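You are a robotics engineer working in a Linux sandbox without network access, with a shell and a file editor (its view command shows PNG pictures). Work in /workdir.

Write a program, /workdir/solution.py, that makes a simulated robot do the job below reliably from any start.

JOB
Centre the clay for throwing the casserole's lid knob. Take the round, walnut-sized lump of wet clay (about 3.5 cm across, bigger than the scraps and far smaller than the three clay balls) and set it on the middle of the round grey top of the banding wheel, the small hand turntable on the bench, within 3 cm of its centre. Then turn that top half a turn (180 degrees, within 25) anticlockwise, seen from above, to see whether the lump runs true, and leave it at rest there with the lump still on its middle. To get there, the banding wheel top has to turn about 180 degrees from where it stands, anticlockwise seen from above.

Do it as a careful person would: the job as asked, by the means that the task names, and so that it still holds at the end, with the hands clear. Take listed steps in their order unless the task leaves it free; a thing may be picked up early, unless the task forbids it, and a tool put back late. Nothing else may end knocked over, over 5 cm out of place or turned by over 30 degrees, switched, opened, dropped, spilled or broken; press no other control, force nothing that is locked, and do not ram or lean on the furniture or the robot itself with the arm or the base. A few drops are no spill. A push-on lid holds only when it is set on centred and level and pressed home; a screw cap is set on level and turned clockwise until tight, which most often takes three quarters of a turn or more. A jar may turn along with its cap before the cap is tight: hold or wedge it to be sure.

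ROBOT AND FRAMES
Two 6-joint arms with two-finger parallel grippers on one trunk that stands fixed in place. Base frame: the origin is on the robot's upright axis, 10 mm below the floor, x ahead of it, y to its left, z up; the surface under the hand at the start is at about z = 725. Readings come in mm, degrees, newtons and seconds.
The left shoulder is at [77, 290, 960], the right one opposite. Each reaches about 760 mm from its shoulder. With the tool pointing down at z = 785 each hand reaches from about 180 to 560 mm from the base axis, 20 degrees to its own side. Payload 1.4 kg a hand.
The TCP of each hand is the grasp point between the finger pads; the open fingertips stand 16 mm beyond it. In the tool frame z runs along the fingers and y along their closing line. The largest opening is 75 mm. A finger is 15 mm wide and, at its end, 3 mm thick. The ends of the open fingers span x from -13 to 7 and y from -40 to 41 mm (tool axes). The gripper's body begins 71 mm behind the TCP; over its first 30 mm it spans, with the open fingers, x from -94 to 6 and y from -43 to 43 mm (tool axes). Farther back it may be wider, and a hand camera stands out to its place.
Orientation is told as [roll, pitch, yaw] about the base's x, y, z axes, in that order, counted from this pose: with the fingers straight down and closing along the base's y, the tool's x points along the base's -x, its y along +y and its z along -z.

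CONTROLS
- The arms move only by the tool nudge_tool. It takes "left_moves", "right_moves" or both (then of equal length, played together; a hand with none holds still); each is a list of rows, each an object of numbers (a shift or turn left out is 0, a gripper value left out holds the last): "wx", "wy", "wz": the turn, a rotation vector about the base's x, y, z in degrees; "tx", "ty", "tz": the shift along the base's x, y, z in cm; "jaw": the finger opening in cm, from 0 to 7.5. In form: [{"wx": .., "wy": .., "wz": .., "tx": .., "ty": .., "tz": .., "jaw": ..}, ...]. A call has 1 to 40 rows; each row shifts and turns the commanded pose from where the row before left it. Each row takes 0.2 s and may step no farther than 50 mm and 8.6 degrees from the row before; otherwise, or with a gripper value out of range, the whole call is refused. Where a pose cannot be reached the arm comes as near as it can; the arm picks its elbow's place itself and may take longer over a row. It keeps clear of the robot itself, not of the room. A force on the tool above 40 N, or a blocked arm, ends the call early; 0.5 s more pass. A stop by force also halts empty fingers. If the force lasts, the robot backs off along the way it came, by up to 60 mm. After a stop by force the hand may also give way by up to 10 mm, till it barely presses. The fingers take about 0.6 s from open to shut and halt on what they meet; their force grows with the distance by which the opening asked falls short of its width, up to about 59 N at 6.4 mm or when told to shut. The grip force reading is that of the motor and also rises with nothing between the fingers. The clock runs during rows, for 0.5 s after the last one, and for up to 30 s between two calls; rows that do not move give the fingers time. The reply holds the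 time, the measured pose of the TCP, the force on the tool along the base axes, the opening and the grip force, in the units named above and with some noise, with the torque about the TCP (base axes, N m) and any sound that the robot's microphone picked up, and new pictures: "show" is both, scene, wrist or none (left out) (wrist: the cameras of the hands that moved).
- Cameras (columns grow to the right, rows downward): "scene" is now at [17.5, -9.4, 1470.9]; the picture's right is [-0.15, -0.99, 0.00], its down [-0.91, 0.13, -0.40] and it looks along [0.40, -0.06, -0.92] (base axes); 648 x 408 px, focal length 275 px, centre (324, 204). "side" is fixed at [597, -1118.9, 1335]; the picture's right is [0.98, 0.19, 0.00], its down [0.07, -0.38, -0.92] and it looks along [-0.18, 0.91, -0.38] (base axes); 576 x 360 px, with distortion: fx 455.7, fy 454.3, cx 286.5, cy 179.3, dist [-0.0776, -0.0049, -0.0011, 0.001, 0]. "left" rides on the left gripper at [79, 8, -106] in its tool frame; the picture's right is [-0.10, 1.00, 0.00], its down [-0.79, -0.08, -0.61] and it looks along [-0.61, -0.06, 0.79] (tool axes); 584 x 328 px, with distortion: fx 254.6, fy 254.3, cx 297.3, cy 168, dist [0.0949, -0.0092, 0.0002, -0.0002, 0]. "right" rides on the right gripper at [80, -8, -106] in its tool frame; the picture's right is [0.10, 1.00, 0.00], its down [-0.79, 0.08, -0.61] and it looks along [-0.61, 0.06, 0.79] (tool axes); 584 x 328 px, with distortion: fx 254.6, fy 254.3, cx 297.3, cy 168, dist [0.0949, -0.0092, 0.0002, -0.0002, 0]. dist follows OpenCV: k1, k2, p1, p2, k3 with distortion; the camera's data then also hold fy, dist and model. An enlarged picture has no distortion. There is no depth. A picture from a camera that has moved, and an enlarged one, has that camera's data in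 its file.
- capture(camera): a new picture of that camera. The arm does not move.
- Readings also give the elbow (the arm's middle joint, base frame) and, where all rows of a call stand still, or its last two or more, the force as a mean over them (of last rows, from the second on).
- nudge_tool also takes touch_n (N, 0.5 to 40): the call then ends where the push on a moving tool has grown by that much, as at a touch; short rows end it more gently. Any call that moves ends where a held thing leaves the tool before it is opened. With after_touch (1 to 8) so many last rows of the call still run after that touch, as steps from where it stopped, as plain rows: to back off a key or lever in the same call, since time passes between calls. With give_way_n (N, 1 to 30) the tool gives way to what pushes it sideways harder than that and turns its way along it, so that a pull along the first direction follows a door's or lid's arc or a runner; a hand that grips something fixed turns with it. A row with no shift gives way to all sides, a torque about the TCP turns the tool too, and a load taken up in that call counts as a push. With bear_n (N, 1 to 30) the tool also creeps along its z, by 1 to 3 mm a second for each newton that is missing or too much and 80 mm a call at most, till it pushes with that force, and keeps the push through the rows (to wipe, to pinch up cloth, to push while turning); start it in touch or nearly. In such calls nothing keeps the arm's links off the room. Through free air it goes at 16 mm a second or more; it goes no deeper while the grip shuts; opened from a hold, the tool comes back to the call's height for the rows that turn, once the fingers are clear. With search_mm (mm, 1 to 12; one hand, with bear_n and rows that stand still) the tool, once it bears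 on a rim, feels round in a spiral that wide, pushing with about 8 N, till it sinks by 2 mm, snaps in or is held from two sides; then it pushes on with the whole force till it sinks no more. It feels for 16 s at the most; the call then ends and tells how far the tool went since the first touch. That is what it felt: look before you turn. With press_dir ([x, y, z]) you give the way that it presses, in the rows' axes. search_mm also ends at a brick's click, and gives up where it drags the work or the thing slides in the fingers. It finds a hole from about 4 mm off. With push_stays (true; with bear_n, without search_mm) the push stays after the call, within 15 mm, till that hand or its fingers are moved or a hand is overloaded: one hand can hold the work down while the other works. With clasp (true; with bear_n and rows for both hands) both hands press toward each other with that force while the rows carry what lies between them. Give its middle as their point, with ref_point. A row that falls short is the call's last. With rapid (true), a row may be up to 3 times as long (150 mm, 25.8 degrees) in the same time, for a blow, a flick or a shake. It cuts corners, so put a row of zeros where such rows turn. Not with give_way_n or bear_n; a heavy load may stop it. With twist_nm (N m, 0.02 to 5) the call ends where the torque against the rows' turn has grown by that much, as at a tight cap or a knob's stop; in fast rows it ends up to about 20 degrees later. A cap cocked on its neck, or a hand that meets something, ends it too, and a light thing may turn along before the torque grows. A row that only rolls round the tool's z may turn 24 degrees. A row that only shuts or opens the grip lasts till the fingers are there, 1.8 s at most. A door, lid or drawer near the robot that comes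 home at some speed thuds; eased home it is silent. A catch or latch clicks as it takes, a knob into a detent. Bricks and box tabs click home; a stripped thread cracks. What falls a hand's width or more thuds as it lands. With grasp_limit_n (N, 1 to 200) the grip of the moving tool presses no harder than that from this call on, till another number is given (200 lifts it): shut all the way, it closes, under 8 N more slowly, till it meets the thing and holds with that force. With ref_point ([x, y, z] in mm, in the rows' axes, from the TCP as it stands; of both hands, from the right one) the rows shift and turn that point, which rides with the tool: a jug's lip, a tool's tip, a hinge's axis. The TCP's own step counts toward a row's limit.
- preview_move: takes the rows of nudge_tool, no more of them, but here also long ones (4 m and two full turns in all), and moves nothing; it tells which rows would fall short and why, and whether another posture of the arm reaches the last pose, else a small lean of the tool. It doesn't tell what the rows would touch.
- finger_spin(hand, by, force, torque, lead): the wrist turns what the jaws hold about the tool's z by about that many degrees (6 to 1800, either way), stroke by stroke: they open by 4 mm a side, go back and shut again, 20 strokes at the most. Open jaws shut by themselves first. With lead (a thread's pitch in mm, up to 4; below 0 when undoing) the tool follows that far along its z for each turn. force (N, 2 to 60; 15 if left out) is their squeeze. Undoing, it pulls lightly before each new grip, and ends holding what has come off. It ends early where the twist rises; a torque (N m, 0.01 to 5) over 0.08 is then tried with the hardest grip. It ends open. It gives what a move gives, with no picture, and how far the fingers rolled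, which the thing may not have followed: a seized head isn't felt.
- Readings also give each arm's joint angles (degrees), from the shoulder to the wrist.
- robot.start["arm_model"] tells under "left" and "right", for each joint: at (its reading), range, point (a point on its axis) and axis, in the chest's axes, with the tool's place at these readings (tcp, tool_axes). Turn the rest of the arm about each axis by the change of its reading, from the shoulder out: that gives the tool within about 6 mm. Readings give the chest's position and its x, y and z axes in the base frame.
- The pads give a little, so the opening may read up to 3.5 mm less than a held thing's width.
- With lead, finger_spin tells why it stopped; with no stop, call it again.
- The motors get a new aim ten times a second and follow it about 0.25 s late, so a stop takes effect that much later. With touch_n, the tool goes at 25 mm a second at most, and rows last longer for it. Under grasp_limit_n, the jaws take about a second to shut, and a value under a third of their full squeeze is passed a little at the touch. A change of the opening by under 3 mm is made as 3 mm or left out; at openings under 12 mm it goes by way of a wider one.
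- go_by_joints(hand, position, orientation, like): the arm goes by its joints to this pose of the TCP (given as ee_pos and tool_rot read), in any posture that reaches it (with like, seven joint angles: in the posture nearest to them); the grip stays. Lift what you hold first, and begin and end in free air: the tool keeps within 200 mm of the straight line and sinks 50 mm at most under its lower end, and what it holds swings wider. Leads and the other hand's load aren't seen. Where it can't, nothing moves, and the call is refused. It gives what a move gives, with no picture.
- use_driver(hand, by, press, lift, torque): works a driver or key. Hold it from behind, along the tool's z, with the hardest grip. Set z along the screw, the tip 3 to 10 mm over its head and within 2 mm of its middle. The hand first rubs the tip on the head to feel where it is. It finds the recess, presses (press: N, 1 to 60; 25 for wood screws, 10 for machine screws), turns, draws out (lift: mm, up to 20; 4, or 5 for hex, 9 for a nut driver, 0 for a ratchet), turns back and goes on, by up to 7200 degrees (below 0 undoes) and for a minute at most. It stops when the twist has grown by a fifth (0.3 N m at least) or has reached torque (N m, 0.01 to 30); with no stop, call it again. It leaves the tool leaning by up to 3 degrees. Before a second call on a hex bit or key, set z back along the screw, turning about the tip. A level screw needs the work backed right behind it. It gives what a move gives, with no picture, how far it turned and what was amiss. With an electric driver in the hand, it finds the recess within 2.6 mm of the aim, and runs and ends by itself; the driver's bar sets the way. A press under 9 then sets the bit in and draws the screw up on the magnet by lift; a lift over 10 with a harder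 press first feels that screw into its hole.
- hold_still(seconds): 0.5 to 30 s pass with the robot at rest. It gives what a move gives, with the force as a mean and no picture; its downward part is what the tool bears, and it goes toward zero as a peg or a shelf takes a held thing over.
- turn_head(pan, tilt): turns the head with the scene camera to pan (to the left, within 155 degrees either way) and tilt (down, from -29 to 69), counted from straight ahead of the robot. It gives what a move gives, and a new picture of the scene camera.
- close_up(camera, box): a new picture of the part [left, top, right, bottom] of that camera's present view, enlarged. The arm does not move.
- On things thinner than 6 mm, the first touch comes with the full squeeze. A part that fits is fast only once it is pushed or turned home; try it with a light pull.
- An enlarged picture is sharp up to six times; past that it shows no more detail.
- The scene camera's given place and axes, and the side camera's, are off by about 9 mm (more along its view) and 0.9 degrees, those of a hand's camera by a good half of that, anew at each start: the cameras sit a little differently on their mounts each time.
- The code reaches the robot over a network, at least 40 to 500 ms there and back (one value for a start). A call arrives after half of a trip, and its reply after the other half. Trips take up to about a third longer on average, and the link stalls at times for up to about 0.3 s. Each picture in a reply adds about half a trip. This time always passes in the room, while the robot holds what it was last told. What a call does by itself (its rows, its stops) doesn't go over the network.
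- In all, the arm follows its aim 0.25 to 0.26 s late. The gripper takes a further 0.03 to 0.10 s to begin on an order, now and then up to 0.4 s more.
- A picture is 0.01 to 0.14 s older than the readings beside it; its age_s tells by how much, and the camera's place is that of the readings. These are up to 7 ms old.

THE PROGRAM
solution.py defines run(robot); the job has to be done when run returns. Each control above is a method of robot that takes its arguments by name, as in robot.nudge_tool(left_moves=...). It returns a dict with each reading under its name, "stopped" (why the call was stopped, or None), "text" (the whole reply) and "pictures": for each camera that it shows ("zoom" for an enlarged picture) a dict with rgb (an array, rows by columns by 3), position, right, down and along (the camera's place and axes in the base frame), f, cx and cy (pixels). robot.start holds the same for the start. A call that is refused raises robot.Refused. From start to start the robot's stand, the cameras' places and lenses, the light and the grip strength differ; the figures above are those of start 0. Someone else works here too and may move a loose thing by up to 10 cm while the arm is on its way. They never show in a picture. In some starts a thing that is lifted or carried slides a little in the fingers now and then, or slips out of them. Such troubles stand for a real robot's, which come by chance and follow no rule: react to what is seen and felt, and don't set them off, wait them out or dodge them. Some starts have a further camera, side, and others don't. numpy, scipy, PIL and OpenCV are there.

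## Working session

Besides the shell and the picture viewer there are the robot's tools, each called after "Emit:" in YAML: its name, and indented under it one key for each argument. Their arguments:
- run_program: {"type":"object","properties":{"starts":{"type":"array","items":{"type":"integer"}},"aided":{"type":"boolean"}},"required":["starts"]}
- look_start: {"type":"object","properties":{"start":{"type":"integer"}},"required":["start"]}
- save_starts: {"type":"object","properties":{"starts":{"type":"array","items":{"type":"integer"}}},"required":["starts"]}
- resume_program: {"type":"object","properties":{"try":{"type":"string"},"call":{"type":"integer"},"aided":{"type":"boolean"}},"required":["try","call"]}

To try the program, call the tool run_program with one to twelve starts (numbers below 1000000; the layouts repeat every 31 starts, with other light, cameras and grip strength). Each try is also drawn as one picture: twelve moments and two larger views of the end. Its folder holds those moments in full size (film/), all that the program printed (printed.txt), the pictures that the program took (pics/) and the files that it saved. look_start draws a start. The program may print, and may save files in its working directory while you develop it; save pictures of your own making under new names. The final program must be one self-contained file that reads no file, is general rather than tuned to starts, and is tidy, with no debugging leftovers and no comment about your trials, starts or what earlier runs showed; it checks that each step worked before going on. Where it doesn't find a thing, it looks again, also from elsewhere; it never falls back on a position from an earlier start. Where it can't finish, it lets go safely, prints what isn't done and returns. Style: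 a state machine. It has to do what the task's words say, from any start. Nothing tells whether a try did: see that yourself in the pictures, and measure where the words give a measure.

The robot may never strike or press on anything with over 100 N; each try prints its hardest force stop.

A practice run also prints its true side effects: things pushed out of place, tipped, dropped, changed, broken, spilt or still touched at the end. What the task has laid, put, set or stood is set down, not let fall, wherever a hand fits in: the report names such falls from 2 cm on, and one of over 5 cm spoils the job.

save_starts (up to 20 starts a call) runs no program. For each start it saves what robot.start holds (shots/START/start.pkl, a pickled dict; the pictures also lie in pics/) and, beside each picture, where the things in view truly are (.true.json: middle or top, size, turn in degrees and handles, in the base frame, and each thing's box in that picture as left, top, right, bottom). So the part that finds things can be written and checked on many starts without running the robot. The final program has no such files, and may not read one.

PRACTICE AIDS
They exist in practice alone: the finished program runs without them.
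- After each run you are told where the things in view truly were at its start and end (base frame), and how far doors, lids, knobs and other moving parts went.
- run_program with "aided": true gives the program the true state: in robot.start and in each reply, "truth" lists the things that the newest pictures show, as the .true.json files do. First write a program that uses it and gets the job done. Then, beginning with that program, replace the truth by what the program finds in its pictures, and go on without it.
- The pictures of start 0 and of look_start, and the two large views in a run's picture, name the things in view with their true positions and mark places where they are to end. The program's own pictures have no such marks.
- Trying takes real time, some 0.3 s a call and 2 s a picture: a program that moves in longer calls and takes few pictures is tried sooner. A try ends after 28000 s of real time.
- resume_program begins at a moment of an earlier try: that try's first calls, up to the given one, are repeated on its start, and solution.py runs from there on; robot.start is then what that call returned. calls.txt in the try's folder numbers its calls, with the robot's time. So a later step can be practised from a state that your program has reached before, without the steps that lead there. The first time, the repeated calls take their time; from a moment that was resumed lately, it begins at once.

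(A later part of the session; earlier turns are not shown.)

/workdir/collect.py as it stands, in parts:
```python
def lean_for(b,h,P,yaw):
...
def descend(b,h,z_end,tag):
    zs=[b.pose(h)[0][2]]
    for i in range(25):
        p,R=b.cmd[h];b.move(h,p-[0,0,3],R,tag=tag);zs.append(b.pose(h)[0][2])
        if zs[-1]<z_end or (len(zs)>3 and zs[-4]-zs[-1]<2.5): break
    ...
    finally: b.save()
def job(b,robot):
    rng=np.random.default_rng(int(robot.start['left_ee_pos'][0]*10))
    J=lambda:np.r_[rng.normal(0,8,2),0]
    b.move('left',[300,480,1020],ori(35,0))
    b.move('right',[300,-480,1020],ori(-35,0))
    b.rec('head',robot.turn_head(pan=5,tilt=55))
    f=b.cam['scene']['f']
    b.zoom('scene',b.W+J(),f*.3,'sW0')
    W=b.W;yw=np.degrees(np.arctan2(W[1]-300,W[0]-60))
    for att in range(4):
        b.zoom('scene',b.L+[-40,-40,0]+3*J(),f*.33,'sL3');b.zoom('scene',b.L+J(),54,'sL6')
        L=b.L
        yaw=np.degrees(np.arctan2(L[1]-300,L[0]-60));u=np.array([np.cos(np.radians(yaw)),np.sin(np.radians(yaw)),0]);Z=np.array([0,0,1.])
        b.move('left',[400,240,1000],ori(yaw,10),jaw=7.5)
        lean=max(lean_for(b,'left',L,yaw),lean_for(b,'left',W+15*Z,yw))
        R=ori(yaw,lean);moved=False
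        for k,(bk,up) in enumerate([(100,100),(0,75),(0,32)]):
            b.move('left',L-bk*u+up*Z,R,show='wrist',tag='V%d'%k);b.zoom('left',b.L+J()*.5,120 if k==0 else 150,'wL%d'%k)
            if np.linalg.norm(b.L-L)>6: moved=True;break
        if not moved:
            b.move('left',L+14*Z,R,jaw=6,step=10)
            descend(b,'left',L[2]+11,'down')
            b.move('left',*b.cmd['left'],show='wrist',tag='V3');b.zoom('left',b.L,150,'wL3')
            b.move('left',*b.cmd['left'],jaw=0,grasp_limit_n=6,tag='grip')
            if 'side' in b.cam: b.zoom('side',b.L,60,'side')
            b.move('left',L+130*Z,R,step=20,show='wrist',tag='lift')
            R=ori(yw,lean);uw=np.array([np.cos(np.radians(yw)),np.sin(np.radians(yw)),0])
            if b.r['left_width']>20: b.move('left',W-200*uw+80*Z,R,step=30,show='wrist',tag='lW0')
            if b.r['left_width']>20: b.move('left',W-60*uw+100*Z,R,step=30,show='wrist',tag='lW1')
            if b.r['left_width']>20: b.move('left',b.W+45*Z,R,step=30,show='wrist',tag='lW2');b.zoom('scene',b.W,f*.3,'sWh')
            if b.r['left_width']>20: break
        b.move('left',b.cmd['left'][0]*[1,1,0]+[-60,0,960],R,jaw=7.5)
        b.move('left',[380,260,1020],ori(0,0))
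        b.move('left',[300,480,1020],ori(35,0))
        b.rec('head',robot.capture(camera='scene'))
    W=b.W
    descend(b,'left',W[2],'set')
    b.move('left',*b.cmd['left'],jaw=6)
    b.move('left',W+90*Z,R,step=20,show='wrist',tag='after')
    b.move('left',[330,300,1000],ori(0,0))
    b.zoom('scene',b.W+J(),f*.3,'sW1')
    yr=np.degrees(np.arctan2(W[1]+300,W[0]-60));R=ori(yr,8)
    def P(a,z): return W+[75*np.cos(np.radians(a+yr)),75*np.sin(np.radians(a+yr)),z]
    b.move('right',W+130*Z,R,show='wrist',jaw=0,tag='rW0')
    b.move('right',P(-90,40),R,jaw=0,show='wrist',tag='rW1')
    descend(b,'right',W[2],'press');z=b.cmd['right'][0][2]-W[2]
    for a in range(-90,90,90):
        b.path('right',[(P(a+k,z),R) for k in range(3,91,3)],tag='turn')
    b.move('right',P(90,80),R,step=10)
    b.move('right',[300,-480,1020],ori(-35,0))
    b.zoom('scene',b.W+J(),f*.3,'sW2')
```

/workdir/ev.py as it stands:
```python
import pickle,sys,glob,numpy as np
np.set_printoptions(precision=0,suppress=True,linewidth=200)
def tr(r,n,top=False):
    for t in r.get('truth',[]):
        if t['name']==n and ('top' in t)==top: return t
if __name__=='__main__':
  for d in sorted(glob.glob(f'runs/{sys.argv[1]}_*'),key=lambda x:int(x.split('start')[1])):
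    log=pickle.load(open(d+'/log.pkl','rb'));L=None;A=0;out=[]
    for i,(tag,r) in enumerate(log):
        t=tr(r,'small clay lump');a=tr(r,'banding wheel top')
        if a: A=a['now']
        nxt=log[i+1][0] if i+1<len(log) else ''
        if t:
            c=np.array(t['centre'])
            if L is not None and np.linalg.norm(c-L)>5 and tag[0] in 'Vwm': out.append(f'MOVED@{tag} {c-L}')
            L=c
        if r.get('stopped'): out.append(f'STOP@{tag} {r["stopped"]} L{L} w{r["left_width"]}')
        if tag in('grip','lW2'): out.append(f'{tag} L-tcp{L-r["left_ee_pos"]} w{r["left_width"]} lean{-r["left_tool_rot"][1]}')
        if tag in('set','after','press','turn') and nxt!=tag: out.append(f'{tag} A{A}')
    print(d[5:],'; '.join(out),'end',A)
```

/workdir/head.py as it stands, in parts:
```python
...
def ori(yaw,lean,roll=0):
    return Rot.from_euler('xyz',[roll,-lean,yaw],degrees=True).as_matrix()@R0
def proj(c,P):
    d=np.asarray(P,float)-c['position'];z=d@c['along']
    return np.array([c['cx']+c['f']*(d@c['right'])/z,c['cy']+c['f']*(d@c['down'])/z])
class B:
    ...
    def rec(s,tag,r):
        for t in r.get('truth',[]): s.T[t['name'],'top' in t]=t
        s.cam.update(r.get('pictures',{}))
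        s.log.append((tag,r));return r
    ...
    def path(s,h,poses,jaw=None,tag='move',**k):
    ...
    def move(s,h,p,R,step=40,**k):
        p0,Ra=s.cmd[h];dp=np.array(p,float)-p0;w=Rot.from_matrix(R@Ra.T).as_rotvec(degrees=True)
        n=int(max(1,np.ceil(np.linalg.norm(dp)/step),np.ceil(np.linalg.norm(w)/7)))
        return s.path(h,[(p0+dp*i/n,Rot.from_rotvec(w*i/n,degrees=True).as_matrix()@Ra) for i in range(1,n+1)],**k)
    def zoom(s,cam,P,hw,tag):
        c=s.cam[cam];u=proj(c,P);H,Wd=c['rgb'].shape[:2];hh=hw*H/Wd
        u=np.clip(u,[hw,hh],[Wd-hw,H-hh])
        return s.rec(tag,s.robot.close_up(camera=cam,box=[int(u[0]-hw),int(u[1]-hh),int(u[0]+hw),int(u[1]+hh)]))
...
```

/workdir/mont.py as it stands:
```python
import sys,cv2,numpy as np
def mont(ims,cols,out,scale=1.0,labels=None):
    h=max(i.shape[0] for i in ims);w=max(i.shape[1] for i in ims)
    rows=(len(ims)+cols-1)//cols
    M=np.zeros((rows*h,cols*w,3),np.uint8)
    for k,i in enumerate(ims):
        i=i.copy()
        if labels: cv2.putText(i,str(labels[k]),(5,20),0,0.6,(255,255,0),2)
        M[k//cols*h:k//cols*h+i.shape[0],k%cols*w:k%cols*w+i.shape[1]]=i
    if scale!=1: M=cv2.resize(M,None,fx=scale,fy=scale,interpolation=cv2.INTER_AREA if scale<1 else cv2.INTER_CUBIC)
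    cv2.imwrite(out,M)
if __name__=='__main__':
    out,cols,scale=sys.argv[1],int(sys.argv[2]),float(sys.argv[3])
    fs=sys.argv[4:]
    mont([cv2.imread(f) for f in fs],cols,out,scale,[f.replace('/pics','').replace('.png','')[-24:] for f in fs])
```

View /workdir/v/a.png

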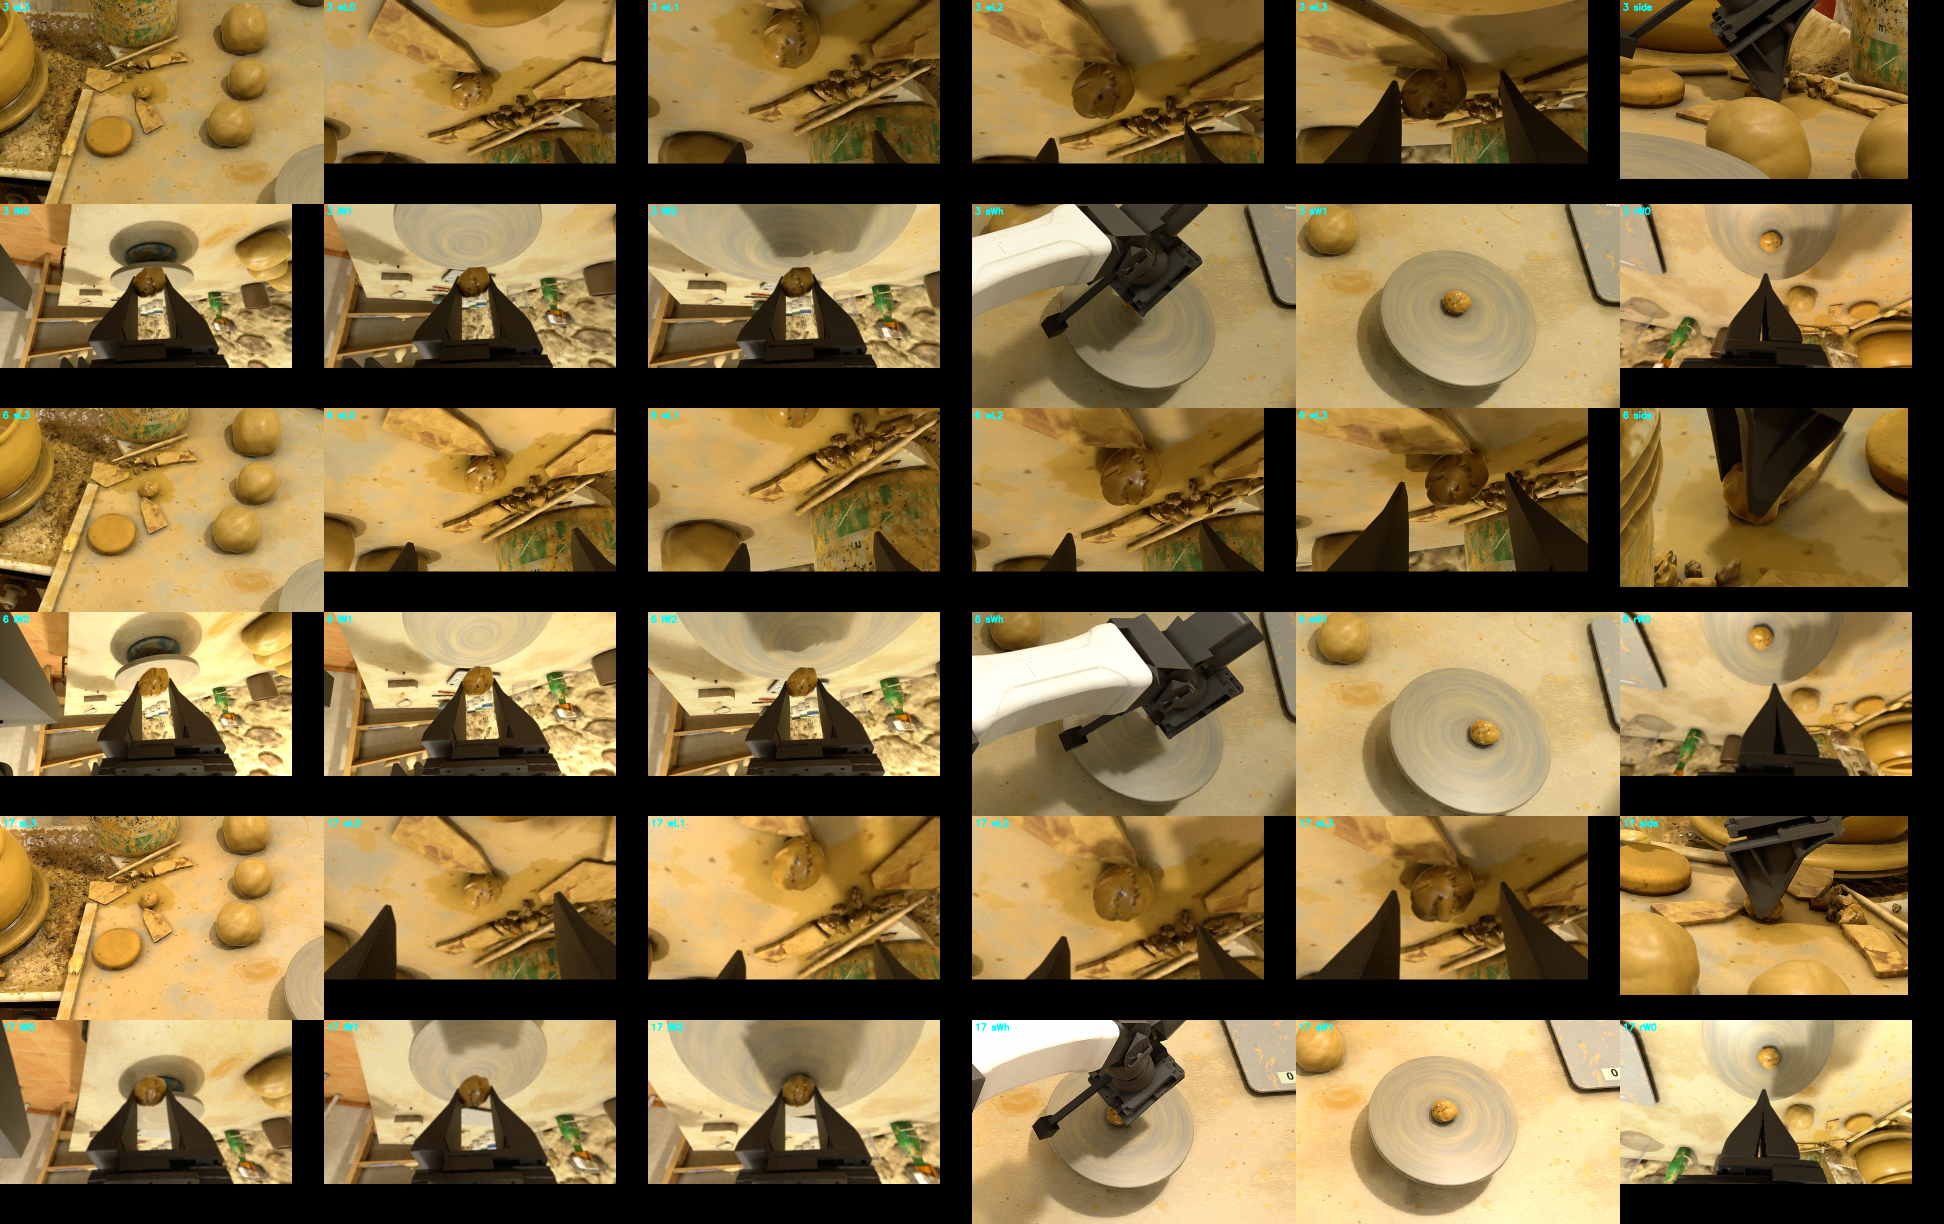

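```bash
cd /workdir && cat > vis.py <<'E'
from collections import namedtuple
import cv2
import numpy as np
from scipy import ndimage, signal
from scipy.optimize import least_squares
from scipy.spatial.transform import Rotation

UP = np.array([0.0, 0.0, 1.0])
LUMP_RADIUS = 16.5
WHEEL_RADIUS = 110.0

def unit(v):
    return v / np.linalg.norm(v)

def blur(image, sigma):
    return cv2.GaussianBlur(image, (0, 0), sigma)

class View:
    def __init__(self, picture):
        self.rgb = np.asarray(picture["rgb"], np.float32)
        self.position = np.asarray(picture["position"], float)
        self.axes = np.array([picture["right"], picture["down"], picture["along"]], float)
        self.focal = np.array([picture["f"], picture.get("fy", picture["f"])], float)
        self.centre = np.array([picture["cx"], picture["cy"]], float)
        self.radial = np.asarray(picture.get("dist", (0, 0)), float)[:2]
        self.size = np.array(self.rgb.shape[1::-1], float)

    def project(self, points):
        local = (points - self.position) @ self.axes.T
        flat = local[..., :2] / np.maximum(local[..., 2:], 1.0)
        r2 = np.minimum((flat ** 2).sum(-1, keepdims=True), 4.0)
        return flat * (1 + self.radial[0] * r2 + self.radial[1] * r2 ** 2) * self.focal + self.centre

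    def shows(self, points, margin=2):
        pixels = self.project(points)
        return ((pixels >= margin) & (pixels <= self.size - 1 - margin)).all(-1)

    def sample(self, points, sigma=0.5):
        pixels = self.project(points).astype(np.float32)
        return cv2.remap(blur(self.rgb, sigma), pixels, None, cv2.INTER_LINEAR, borderMode=cv2.BORDER_REPLICATE)

def saturation(rgb):
    return (rgb[..., 0] - rgb[..., 2]) / (rgb[..., 0] + 1)

def edge_field(rgb, sigma=1.0, eps=0.012):
    """Edge directions as doubled angles, with a strength that levels off at 1."""
    smooth = blur(np.log(rgb + np.float32([20, 20, 60])), sigma)
    slope = cv2.Sobel(smooth, -1, 1, 0, scale=0.125) + 1j * cv2.Sobel(smooth, -1, 0, 1, scale=0.125)
    return (slope ** 2).mean(-1) / ((abs(slope) ** 2).mean(-1) + eps ** 2)

def best_loop(gain, bend):
    n, m = gain.shape
    total = np.zeros(m); came = []
    for k in range(2 * n):
        padded = np.pad(total, 1, constant_values=-np.inf)
        options = np.stack([padded[:-2] - bend, total, padded[2:] - bend])
        came.append(options.argmax(0) - 1)
        total = options.max(0) + gain[k % n]
    at = total.argmax(); path = []
    for step in came[::-1]:
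        path.append(at); at += step[at]
    return np.roll(path[::-1][n // 2:n // 2 + n], n // 2)

def lump_candidates(view, near, reach, sigma=1.0, eps=0.012, bend=0.15, K=15):
    pitch = 0.5
    ray = near - view.position
    across = unit(np.cross(ray, UP)); down = unit(np.cross(ray, across))
    steps = np.arange(-reach - 25, reach + 25, pitch)
    plane = near + steps[None, :, None] * across + steps[:, None, None] * down
    rgb = view.sample(plane, max(0.3, 0.4 * pitch * view.focal[0] / np.linalg.norm(ray)))
    edges = edge_field(rgb, sigma, eps) * view.shows(plane)
    k = np.arange(-48, 49) * pitch
    k = k[None] + 1j * k[:, None]
    votes = []
    for radius in (14, 15.5, 17, 19):
        ring = np.exp(-0.5 * ((abs(k) - radius) / 1.2) ** 2)
        votes.append(signal.fftconvolve(edges, ring * np.exp(-2j * np.angle(k)) / ring.sum(), "same").real)
    votes = np.max(votes, 0)
    peaks = np.argwhere((votes == ndimage.maximum_filter(votes, 15)) & (votes > 0.02))
    peaks = peaks[np.argsort(-votes[tuple(peaks.T)])][:K]
    spokes = np.exp(2j * np.pi * np.arange(72) / 72)
    radii = np.arange(11, 23, 0.4)
    out = []
    for row, col in peaks:
        c = col + 1j * row
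        for _ in range(2):
            web = c + spokes[:, None] * radii / pitch
            gain = (ndimage.map_coordinates(edges, [web.imag, web.real], order=1) * spokes[:, None] ** -2).real
            loop = best_loop(gain, bend)
            A = np.c_[np.ones(72), spokes.real, spokes.imag, (spokes**2).real, (spokes**2).imag]
            fit = np.linalg.lstsq(A, radii[loop], rcond=None)[0]
            c0 = c
            c = c + (fit[1] + 1j * fit[2]) / pitch
        g = gain[np.arange(72), loop]
        def at(img, w): return cv2.remap(img, w.real.astype(np.float32), w.imag.astype(np.float32), cv2.INTER_LINEAR, borderMode=cv2.BORDER_REPLICATE)
        wi = c0 + (spokes * radii[loop])[:, None] * np.sqrt(np.linspace(.05, .7, 10)) / pitch
        wo = c0 + spokes[:, None] * (radii[loop][:, None] + np.linspace(2, 7, 8)) / pitch
        inner = at(rgb, wi); outer = at(rgb, wo); ea = abs(edges).astype(np.float32)
        out.append(dict(point=near + (steps[0] + c.real * pitch) * across + (steps[0] + c.imag * pitch) * down,
                        radius=fit[0], vote=votes[row, col], edge=g.mean(), low=np.sort(g)[:24].mean(), rough=(radii[loop] - A @ fit).std(), oval=np.hypot(*fit[3:]),
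                        sat=np.median(saturation(inner)), satlow=np.percentile(saturation(inner),15), sato=np.median(saturation(outer)), ti=at(ea, wi).mean(), to=at(ea, wo).mean(),
                        sd=np.log(inner[...,0]+20).std(), hue=np.median(inner[...,1]/(inner[...,0]+1)), outline=c0 + spokes * radii[loop] / pitch))
    return out, rgb
E
cat > t1.py <<'E'
from vis import *
from ev import tr
import glob,pickle,sys
from mont import mont
rows=[]
for d in sorted(glob.glob('runs/004_*')):
    log=pickle.load(open(d+'/log.pkl','rb'))
    for tag,r in log:
        t=tr(r,'small clay lump')
        if t: L=np.array(t['centre'])
        if tag in('sL3','sL6','wL0','wL1','wL2','wL3','sW1','sW2','rW0'):
            v=View(list(r['pictures'].values())[0])
            c,rgb=lump_candidates(v,L,170 if tag=='sL3' else 80,K=30)
            for x in c: x['d']=np.linalg.norm(x['point']-L)
            rows.append((d,tag,c,rgb.astype(np.uint8)))
pickle.dump(rows,open('v/c.pkl','wb'))
E
time python3 t1.py; cat > t2.py <<'E'
import pickle,numpy as np
rows=pickle.load(open('v/c.pkl','rb'))
F='d radius vote edge low rough oval sat satlow sato ti to sd hue'.split()
np.set_printoptions(precision=2,suppress=True,linewidth=200)
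sc=lambda x:x['edge']
print(F)
for tg in('sL3','sL6','wL0','wL1','wL2','wL3','sW1','rW0'):
    T=[];N=[]
    for d,tag,c,rgb in rows:
        if tag!=tg: continue
        t=[x for x in c if x['d']<30];t=max(t,key=lambda x:x['edge']+x['vote']-.2*x['rough'])
        n=max([x for x in c if np.linalg.norm(x['point']-t['point'])>6],key=sc)
        T.append([t[k] for k in F]);N.append([n[k] for k in F])
    print(tg,'Tmin',np.min(T,0));print('    Tmax',np.max(T,0));print('    Nmed',np.median(N,0),np.max(N,0)[2:5])
E
python3 t2.py
```

```text
['d', 'radius', 'vote', 'edge', 'low', 'rough', 'oval', 'sat', 'satlow', 'sato', 'ti', 'to', 'sd', 'hue']
sL3 Tmin [ 5.97 12.51  0.3   0.52  0.08  0.28  0.23  0.71  0.64  0.72  0.65  0.45  0.08  0.69]
    Tmax [28.82 19.04  0.33  0.61  0.28  0.5   1.26  0.79  0.71  0.79  0.78  0.61  0.28  0.73]
    Nmed [103.57  16.57   0.31   0.6    0.2    0.46   0.39   0.71   0.62   0.72   0.73   0.72   0.22   0.8 ] [0.38 0.62 0.3 ]
sL6 Tmin [ 6.09 18.29  0.38  0.6   0.29  0.19  0.38  0.74  0.66  0.71  0.73  0.46  0.22  0.69]
    Tmax [27.07 19.11  0.43  0.66  0.38  0.35  0.89  0.79  0.72  0.75  0.77  0.52  0.29  0.72]
    Nmed [63.97 13.85  0.36  0.59  0.16  0.52  0.33  0.67  0.65  0.73  0.47  0.71  0.17  0.74] [0.39 0.6  0.23]
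wL0 Tmin [ 1.76 12.32  0.25  0.5   0.05  0.27  0.29  0.74  0.61  0.7   0.61  0.47  0.11  0.67]
    Tmax [22.22 18.89  0.36  0.72  0.44  0.75  1.25  0.81  0.74  0.78  0.75  0.7   0.25  0.74]
    Nmed [47.82 16.66  0.26  0.61  0.2   0.45  1.24  0.77  0.67  0.72  0.78  0.67  0.28  0.7 ] [0.35 0.64 0.3 ]
wL1 Tmin [ 2.19 12.81  0.18  0.25 -0.05  0.07  0.13  0.72  0.68  0.69  0.34  0.32  0.09  0.62]
    Tmax [21.84 19.19  0.43  0.79  0.55  0.72  1.13  0.86  0.78  0.78  0.67  0.62  0.19  0.75]
    Nmed [61.32 14.61  0.27  0.57  0.14  0.4   0.92  0.77  0.68  0.73  0.66  0.72  0.18  0.7 ] [0.46 0.62 0.28]
wL2 Tmin [ 0.64 13.56  0.29  0.67  0.29  0.26  0.4   0.79  0.68  0.74  0.62  0.53  0.08  0.61]
    Tmax [17.21 17.84  0.45  0.8   0.57  0.6   1.42  0.89  0.82  0.8   0.77  0.71  0.16  0.69]
    Nmed [39.11 13.45  0.24  0.55  0.07  0.38  0.58  0.81  0.72  0.8   0.83  0.67  0.34  0.67] [0.37 0.65 0.25]
wL3 Tmin [ 0.57 12.64  0.33  0.65  0.23  0.27  0.5   0.84  0.72  0.75  0.71  0.61  0.15  0.53]
    Tmax [14.46 17.94  0.49  0.78  0.54  0.65  1.5   0.91  0.86  0.87  0.85  0.82  0.26  0.66]
    Nmed [14.48 16.77  0.34  0.61  0.19  0.48  0.66  0.86  0.76  0.78  0.78  0.67  0.27  0.64] [0.4  0.72 0.38]
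sW1 Tmin [ 8.13 19.1   0.67  0.81  0.62  0.11  0.08  0.71  0.58  0.31  0.71  0.4   0.25  0.7 ]
    Tmax [22.13 20.29  0.73  0.88  0.76  0.4   0.58  0.76  0.66  0.37  0.77  0.52  0.38  0.73]
    Nmed [112.39  15.03   0.14   0.24  -0.05   0.33   0.33   0.51   0.48   0.44   0.29   0.36   0.05   0.81] [ 0.21  0.4  -0.02]
rW0 Tmin [ 1.85 17.09  0.69  0.78  0.6   0.08  0.08  0.7   0.6   0.28  0.65  0.38  0.18  0.65]
    Tmax [13.37 19.4   0.75  0.83  0.71  0.32  0.53  0.76  0.7   0.42  0.72  0.54  0.27  0.75]
    Nmed [104.75  15.62   0.27   0.41  -0.     0.34   0.37   0.7    0.66   0.56   0.49   0.47   0.13   0.74] [0.41 0.54 0.09]
real	0m38.597s
user	0m37.165s
sys	0m1.072s
```

```bash
cd /workdir && cat > t3.py <<'E'
import pickle,numpy as np,cv2
from mont import mont
rows=pickle.load(open('v/c.pkl','rb'))
ims=[]
for tg in('sL6','wL0','wL1'):
    for d,tag,c,rgb in rows:
        if tag!=tg: continue
        n=rgb.shape[0]//2
        ims.append(rgb[n-100:n+100,n-100:n+100,::-1])
mont(ims,9,'v/a.png',1.05)
E
python3 t3.py
```

```text
(no output)
```

View /workdir/v/a.png

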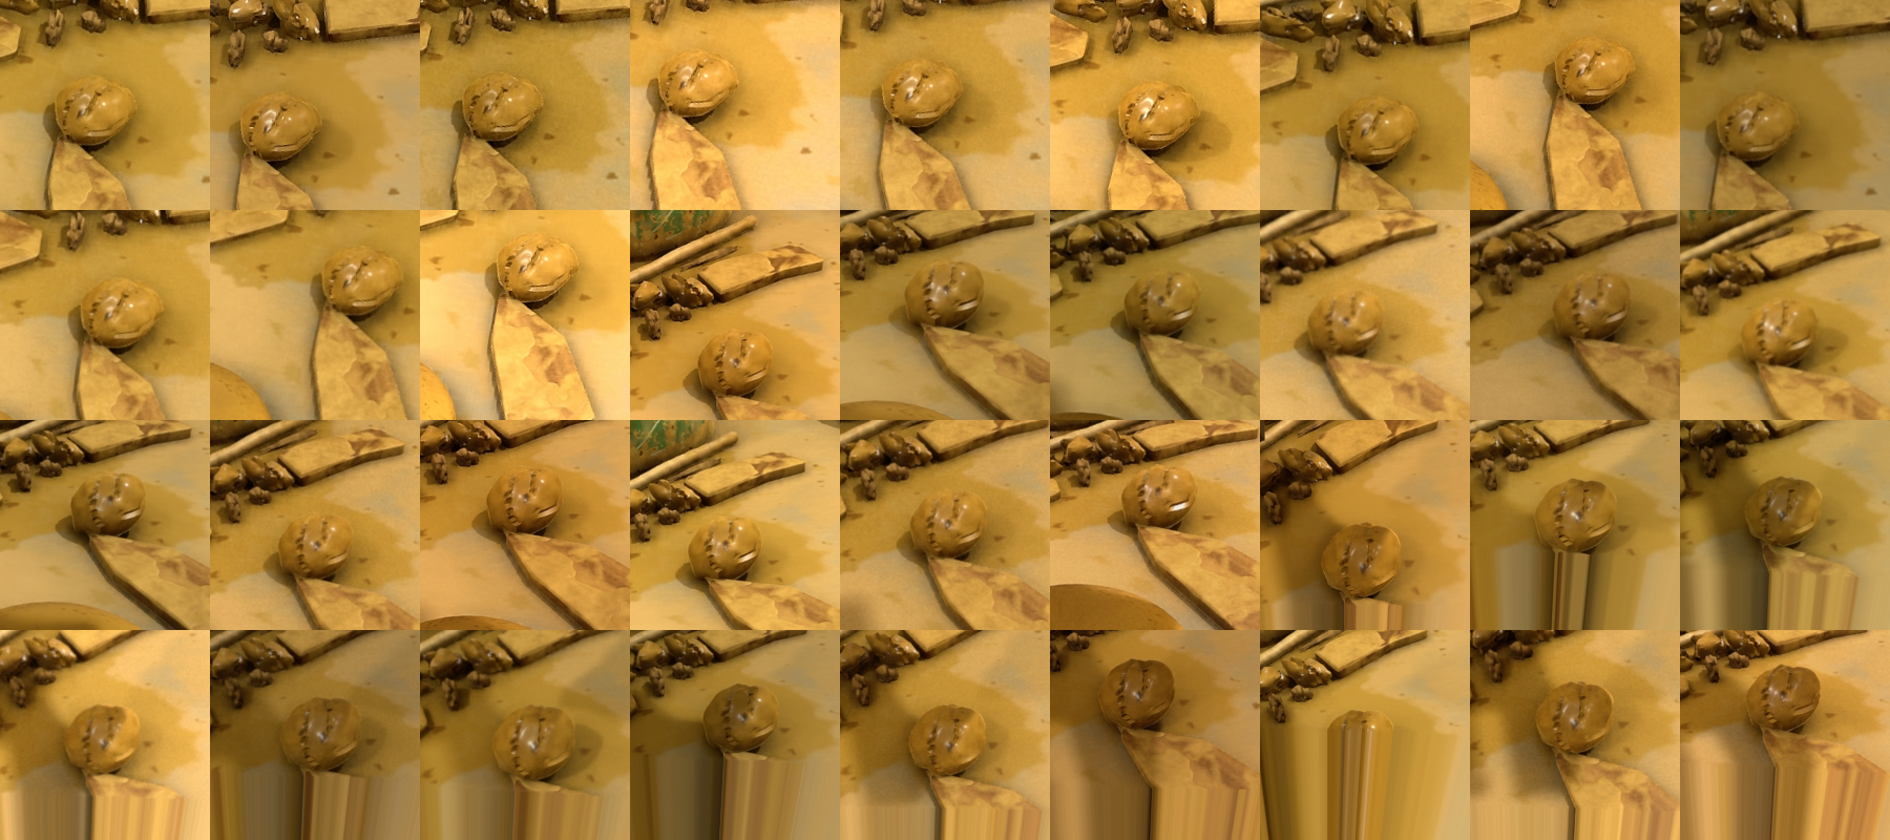

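```bash
cd /workdir && python3 - <<'E'
s=open('collect.py').read()
s=s[:s.index('def job')]+'''
def job(b,robot):
    rng=np.random.default_rng(int(robot.start['left_ee_pos'][0]*10))
    J=lambda:np.r_[rng.normal(0,8,2),0]
    Z=np.array([0,0,1.])
    b.move('left',[300,480,1020],ori(35,0))
    b.move('right',[300,-480,1020],ori(-35,0))
    b.rec('head',robot.turn_head(pan=5,tilt=55))
    f=b.cam['scene']['f'];hw=324/min(6,1450/f)
    b.zoom('scene',b.W+J(),f*.3,'sW0')
    W=b.W;L0=b.L
    for att in range(3):
        if att<2:
            for x in(400,660):
                for y in(-60,260): b.zoom('scene',np.array([x,y,740])+J(),hw,'tile')
        else: b.zoom('scene',b.L+3*J(),hw,'tile')
        b.move('left',[400,240,1000],ori(0,10),jaw=7.5)
        for again in range(3):
            L=b.L
            yaw=np.degrees(np.arctan2(L[1]-300,L[0]-60));u=np.array([np.cos(np.radians(yaw)),np.sin(np.radians(yaw)),0])
            lean=max(lean_for(b,'left',L,yaw),rng.uniform(10,33))
            R=ori(yaw,lean);moved=False
            for k,(bk,up) in enumerate([(100,100),(25,72),(0,34)]):
                b.move('left',L-bk*u+up*Z,R,show='wrist',tag='V%d'%k);b.zoom('left',b.L+J()*.5,(85,110,130)[k],'wL%d'%k)
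                if np.linalg.norm(b.L-L)>6: moved=True;break
            if not moved: break
        b.move('left',L+14*Z,R,jaw=6.5,step=10)
        descend(b,'left',L[2]+9,'down')
        b.move('left',*b.cmd['left'],show='wrist',tag='V3');b.zoom('left',b.L,150,'wL3')
        b.move('left',*b.cmd['left'],jaw=0,grasp_limit_n=6,tag='grip',show='wrist')
        b.move('left',L+130*Z+10*u,R,step=20,tag='lift')
        if att==2: break
        a=np.radians(rng.uniform(-100,-75));Q=L0+rng.uniform(45,90)*np.array([np.cos(a),np.sin(a),0]) if att==0 else L0+[rng.uniform(-280,-200),rng.uniform(-160,-80),0]
        R=ori(np.degrees(np.arctan2(Q[1]-300,Q[0]-60))+(rng.uniform(-60,60) if att else 0),lean+(5 if att==0 else -10))
        b.move('left',Q+130*Z,R,tag='carry')
        b.move('left',Q+(12 if att==0 else 110)*Z,R,tag='carry')
        b.move('left',*b.cmd['left'],jaw=6,tag='open')
        b.move('left',Q+140*Z,R,tag='carry')
        b.move('left',[380,260,1020],ori(0,0),tag='park')
        b.move('left',[300,480,1020],ori(35,0),tag='park')
        b.rec('head',robot.capture(camera='scene'))
    yw=np.degrees(np.arctan2(W[1]-300,W[0]-60));uw=np.array([np.cos(np.radians(yw)),np.sin(np.radians(yw)),0])
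    R=ori(yw,lean_for(b,'left',W+15*Z,yw))
    b.move('left',W-110*uw+120*Z,ori(yw,18),step=30,show='wrist',tag='lW0')
    b.move('left',W-50*uw+70*Z,R,step=30,show='wrist',tag='lW1')
    b.move('left',b.W+45*Z,R,step=30,show='wrist',tag='lW2')
'''
open('collect2.py','w').write(s)
E
cat head.py collect2.py > solution.py
```

```text
(no output)
```

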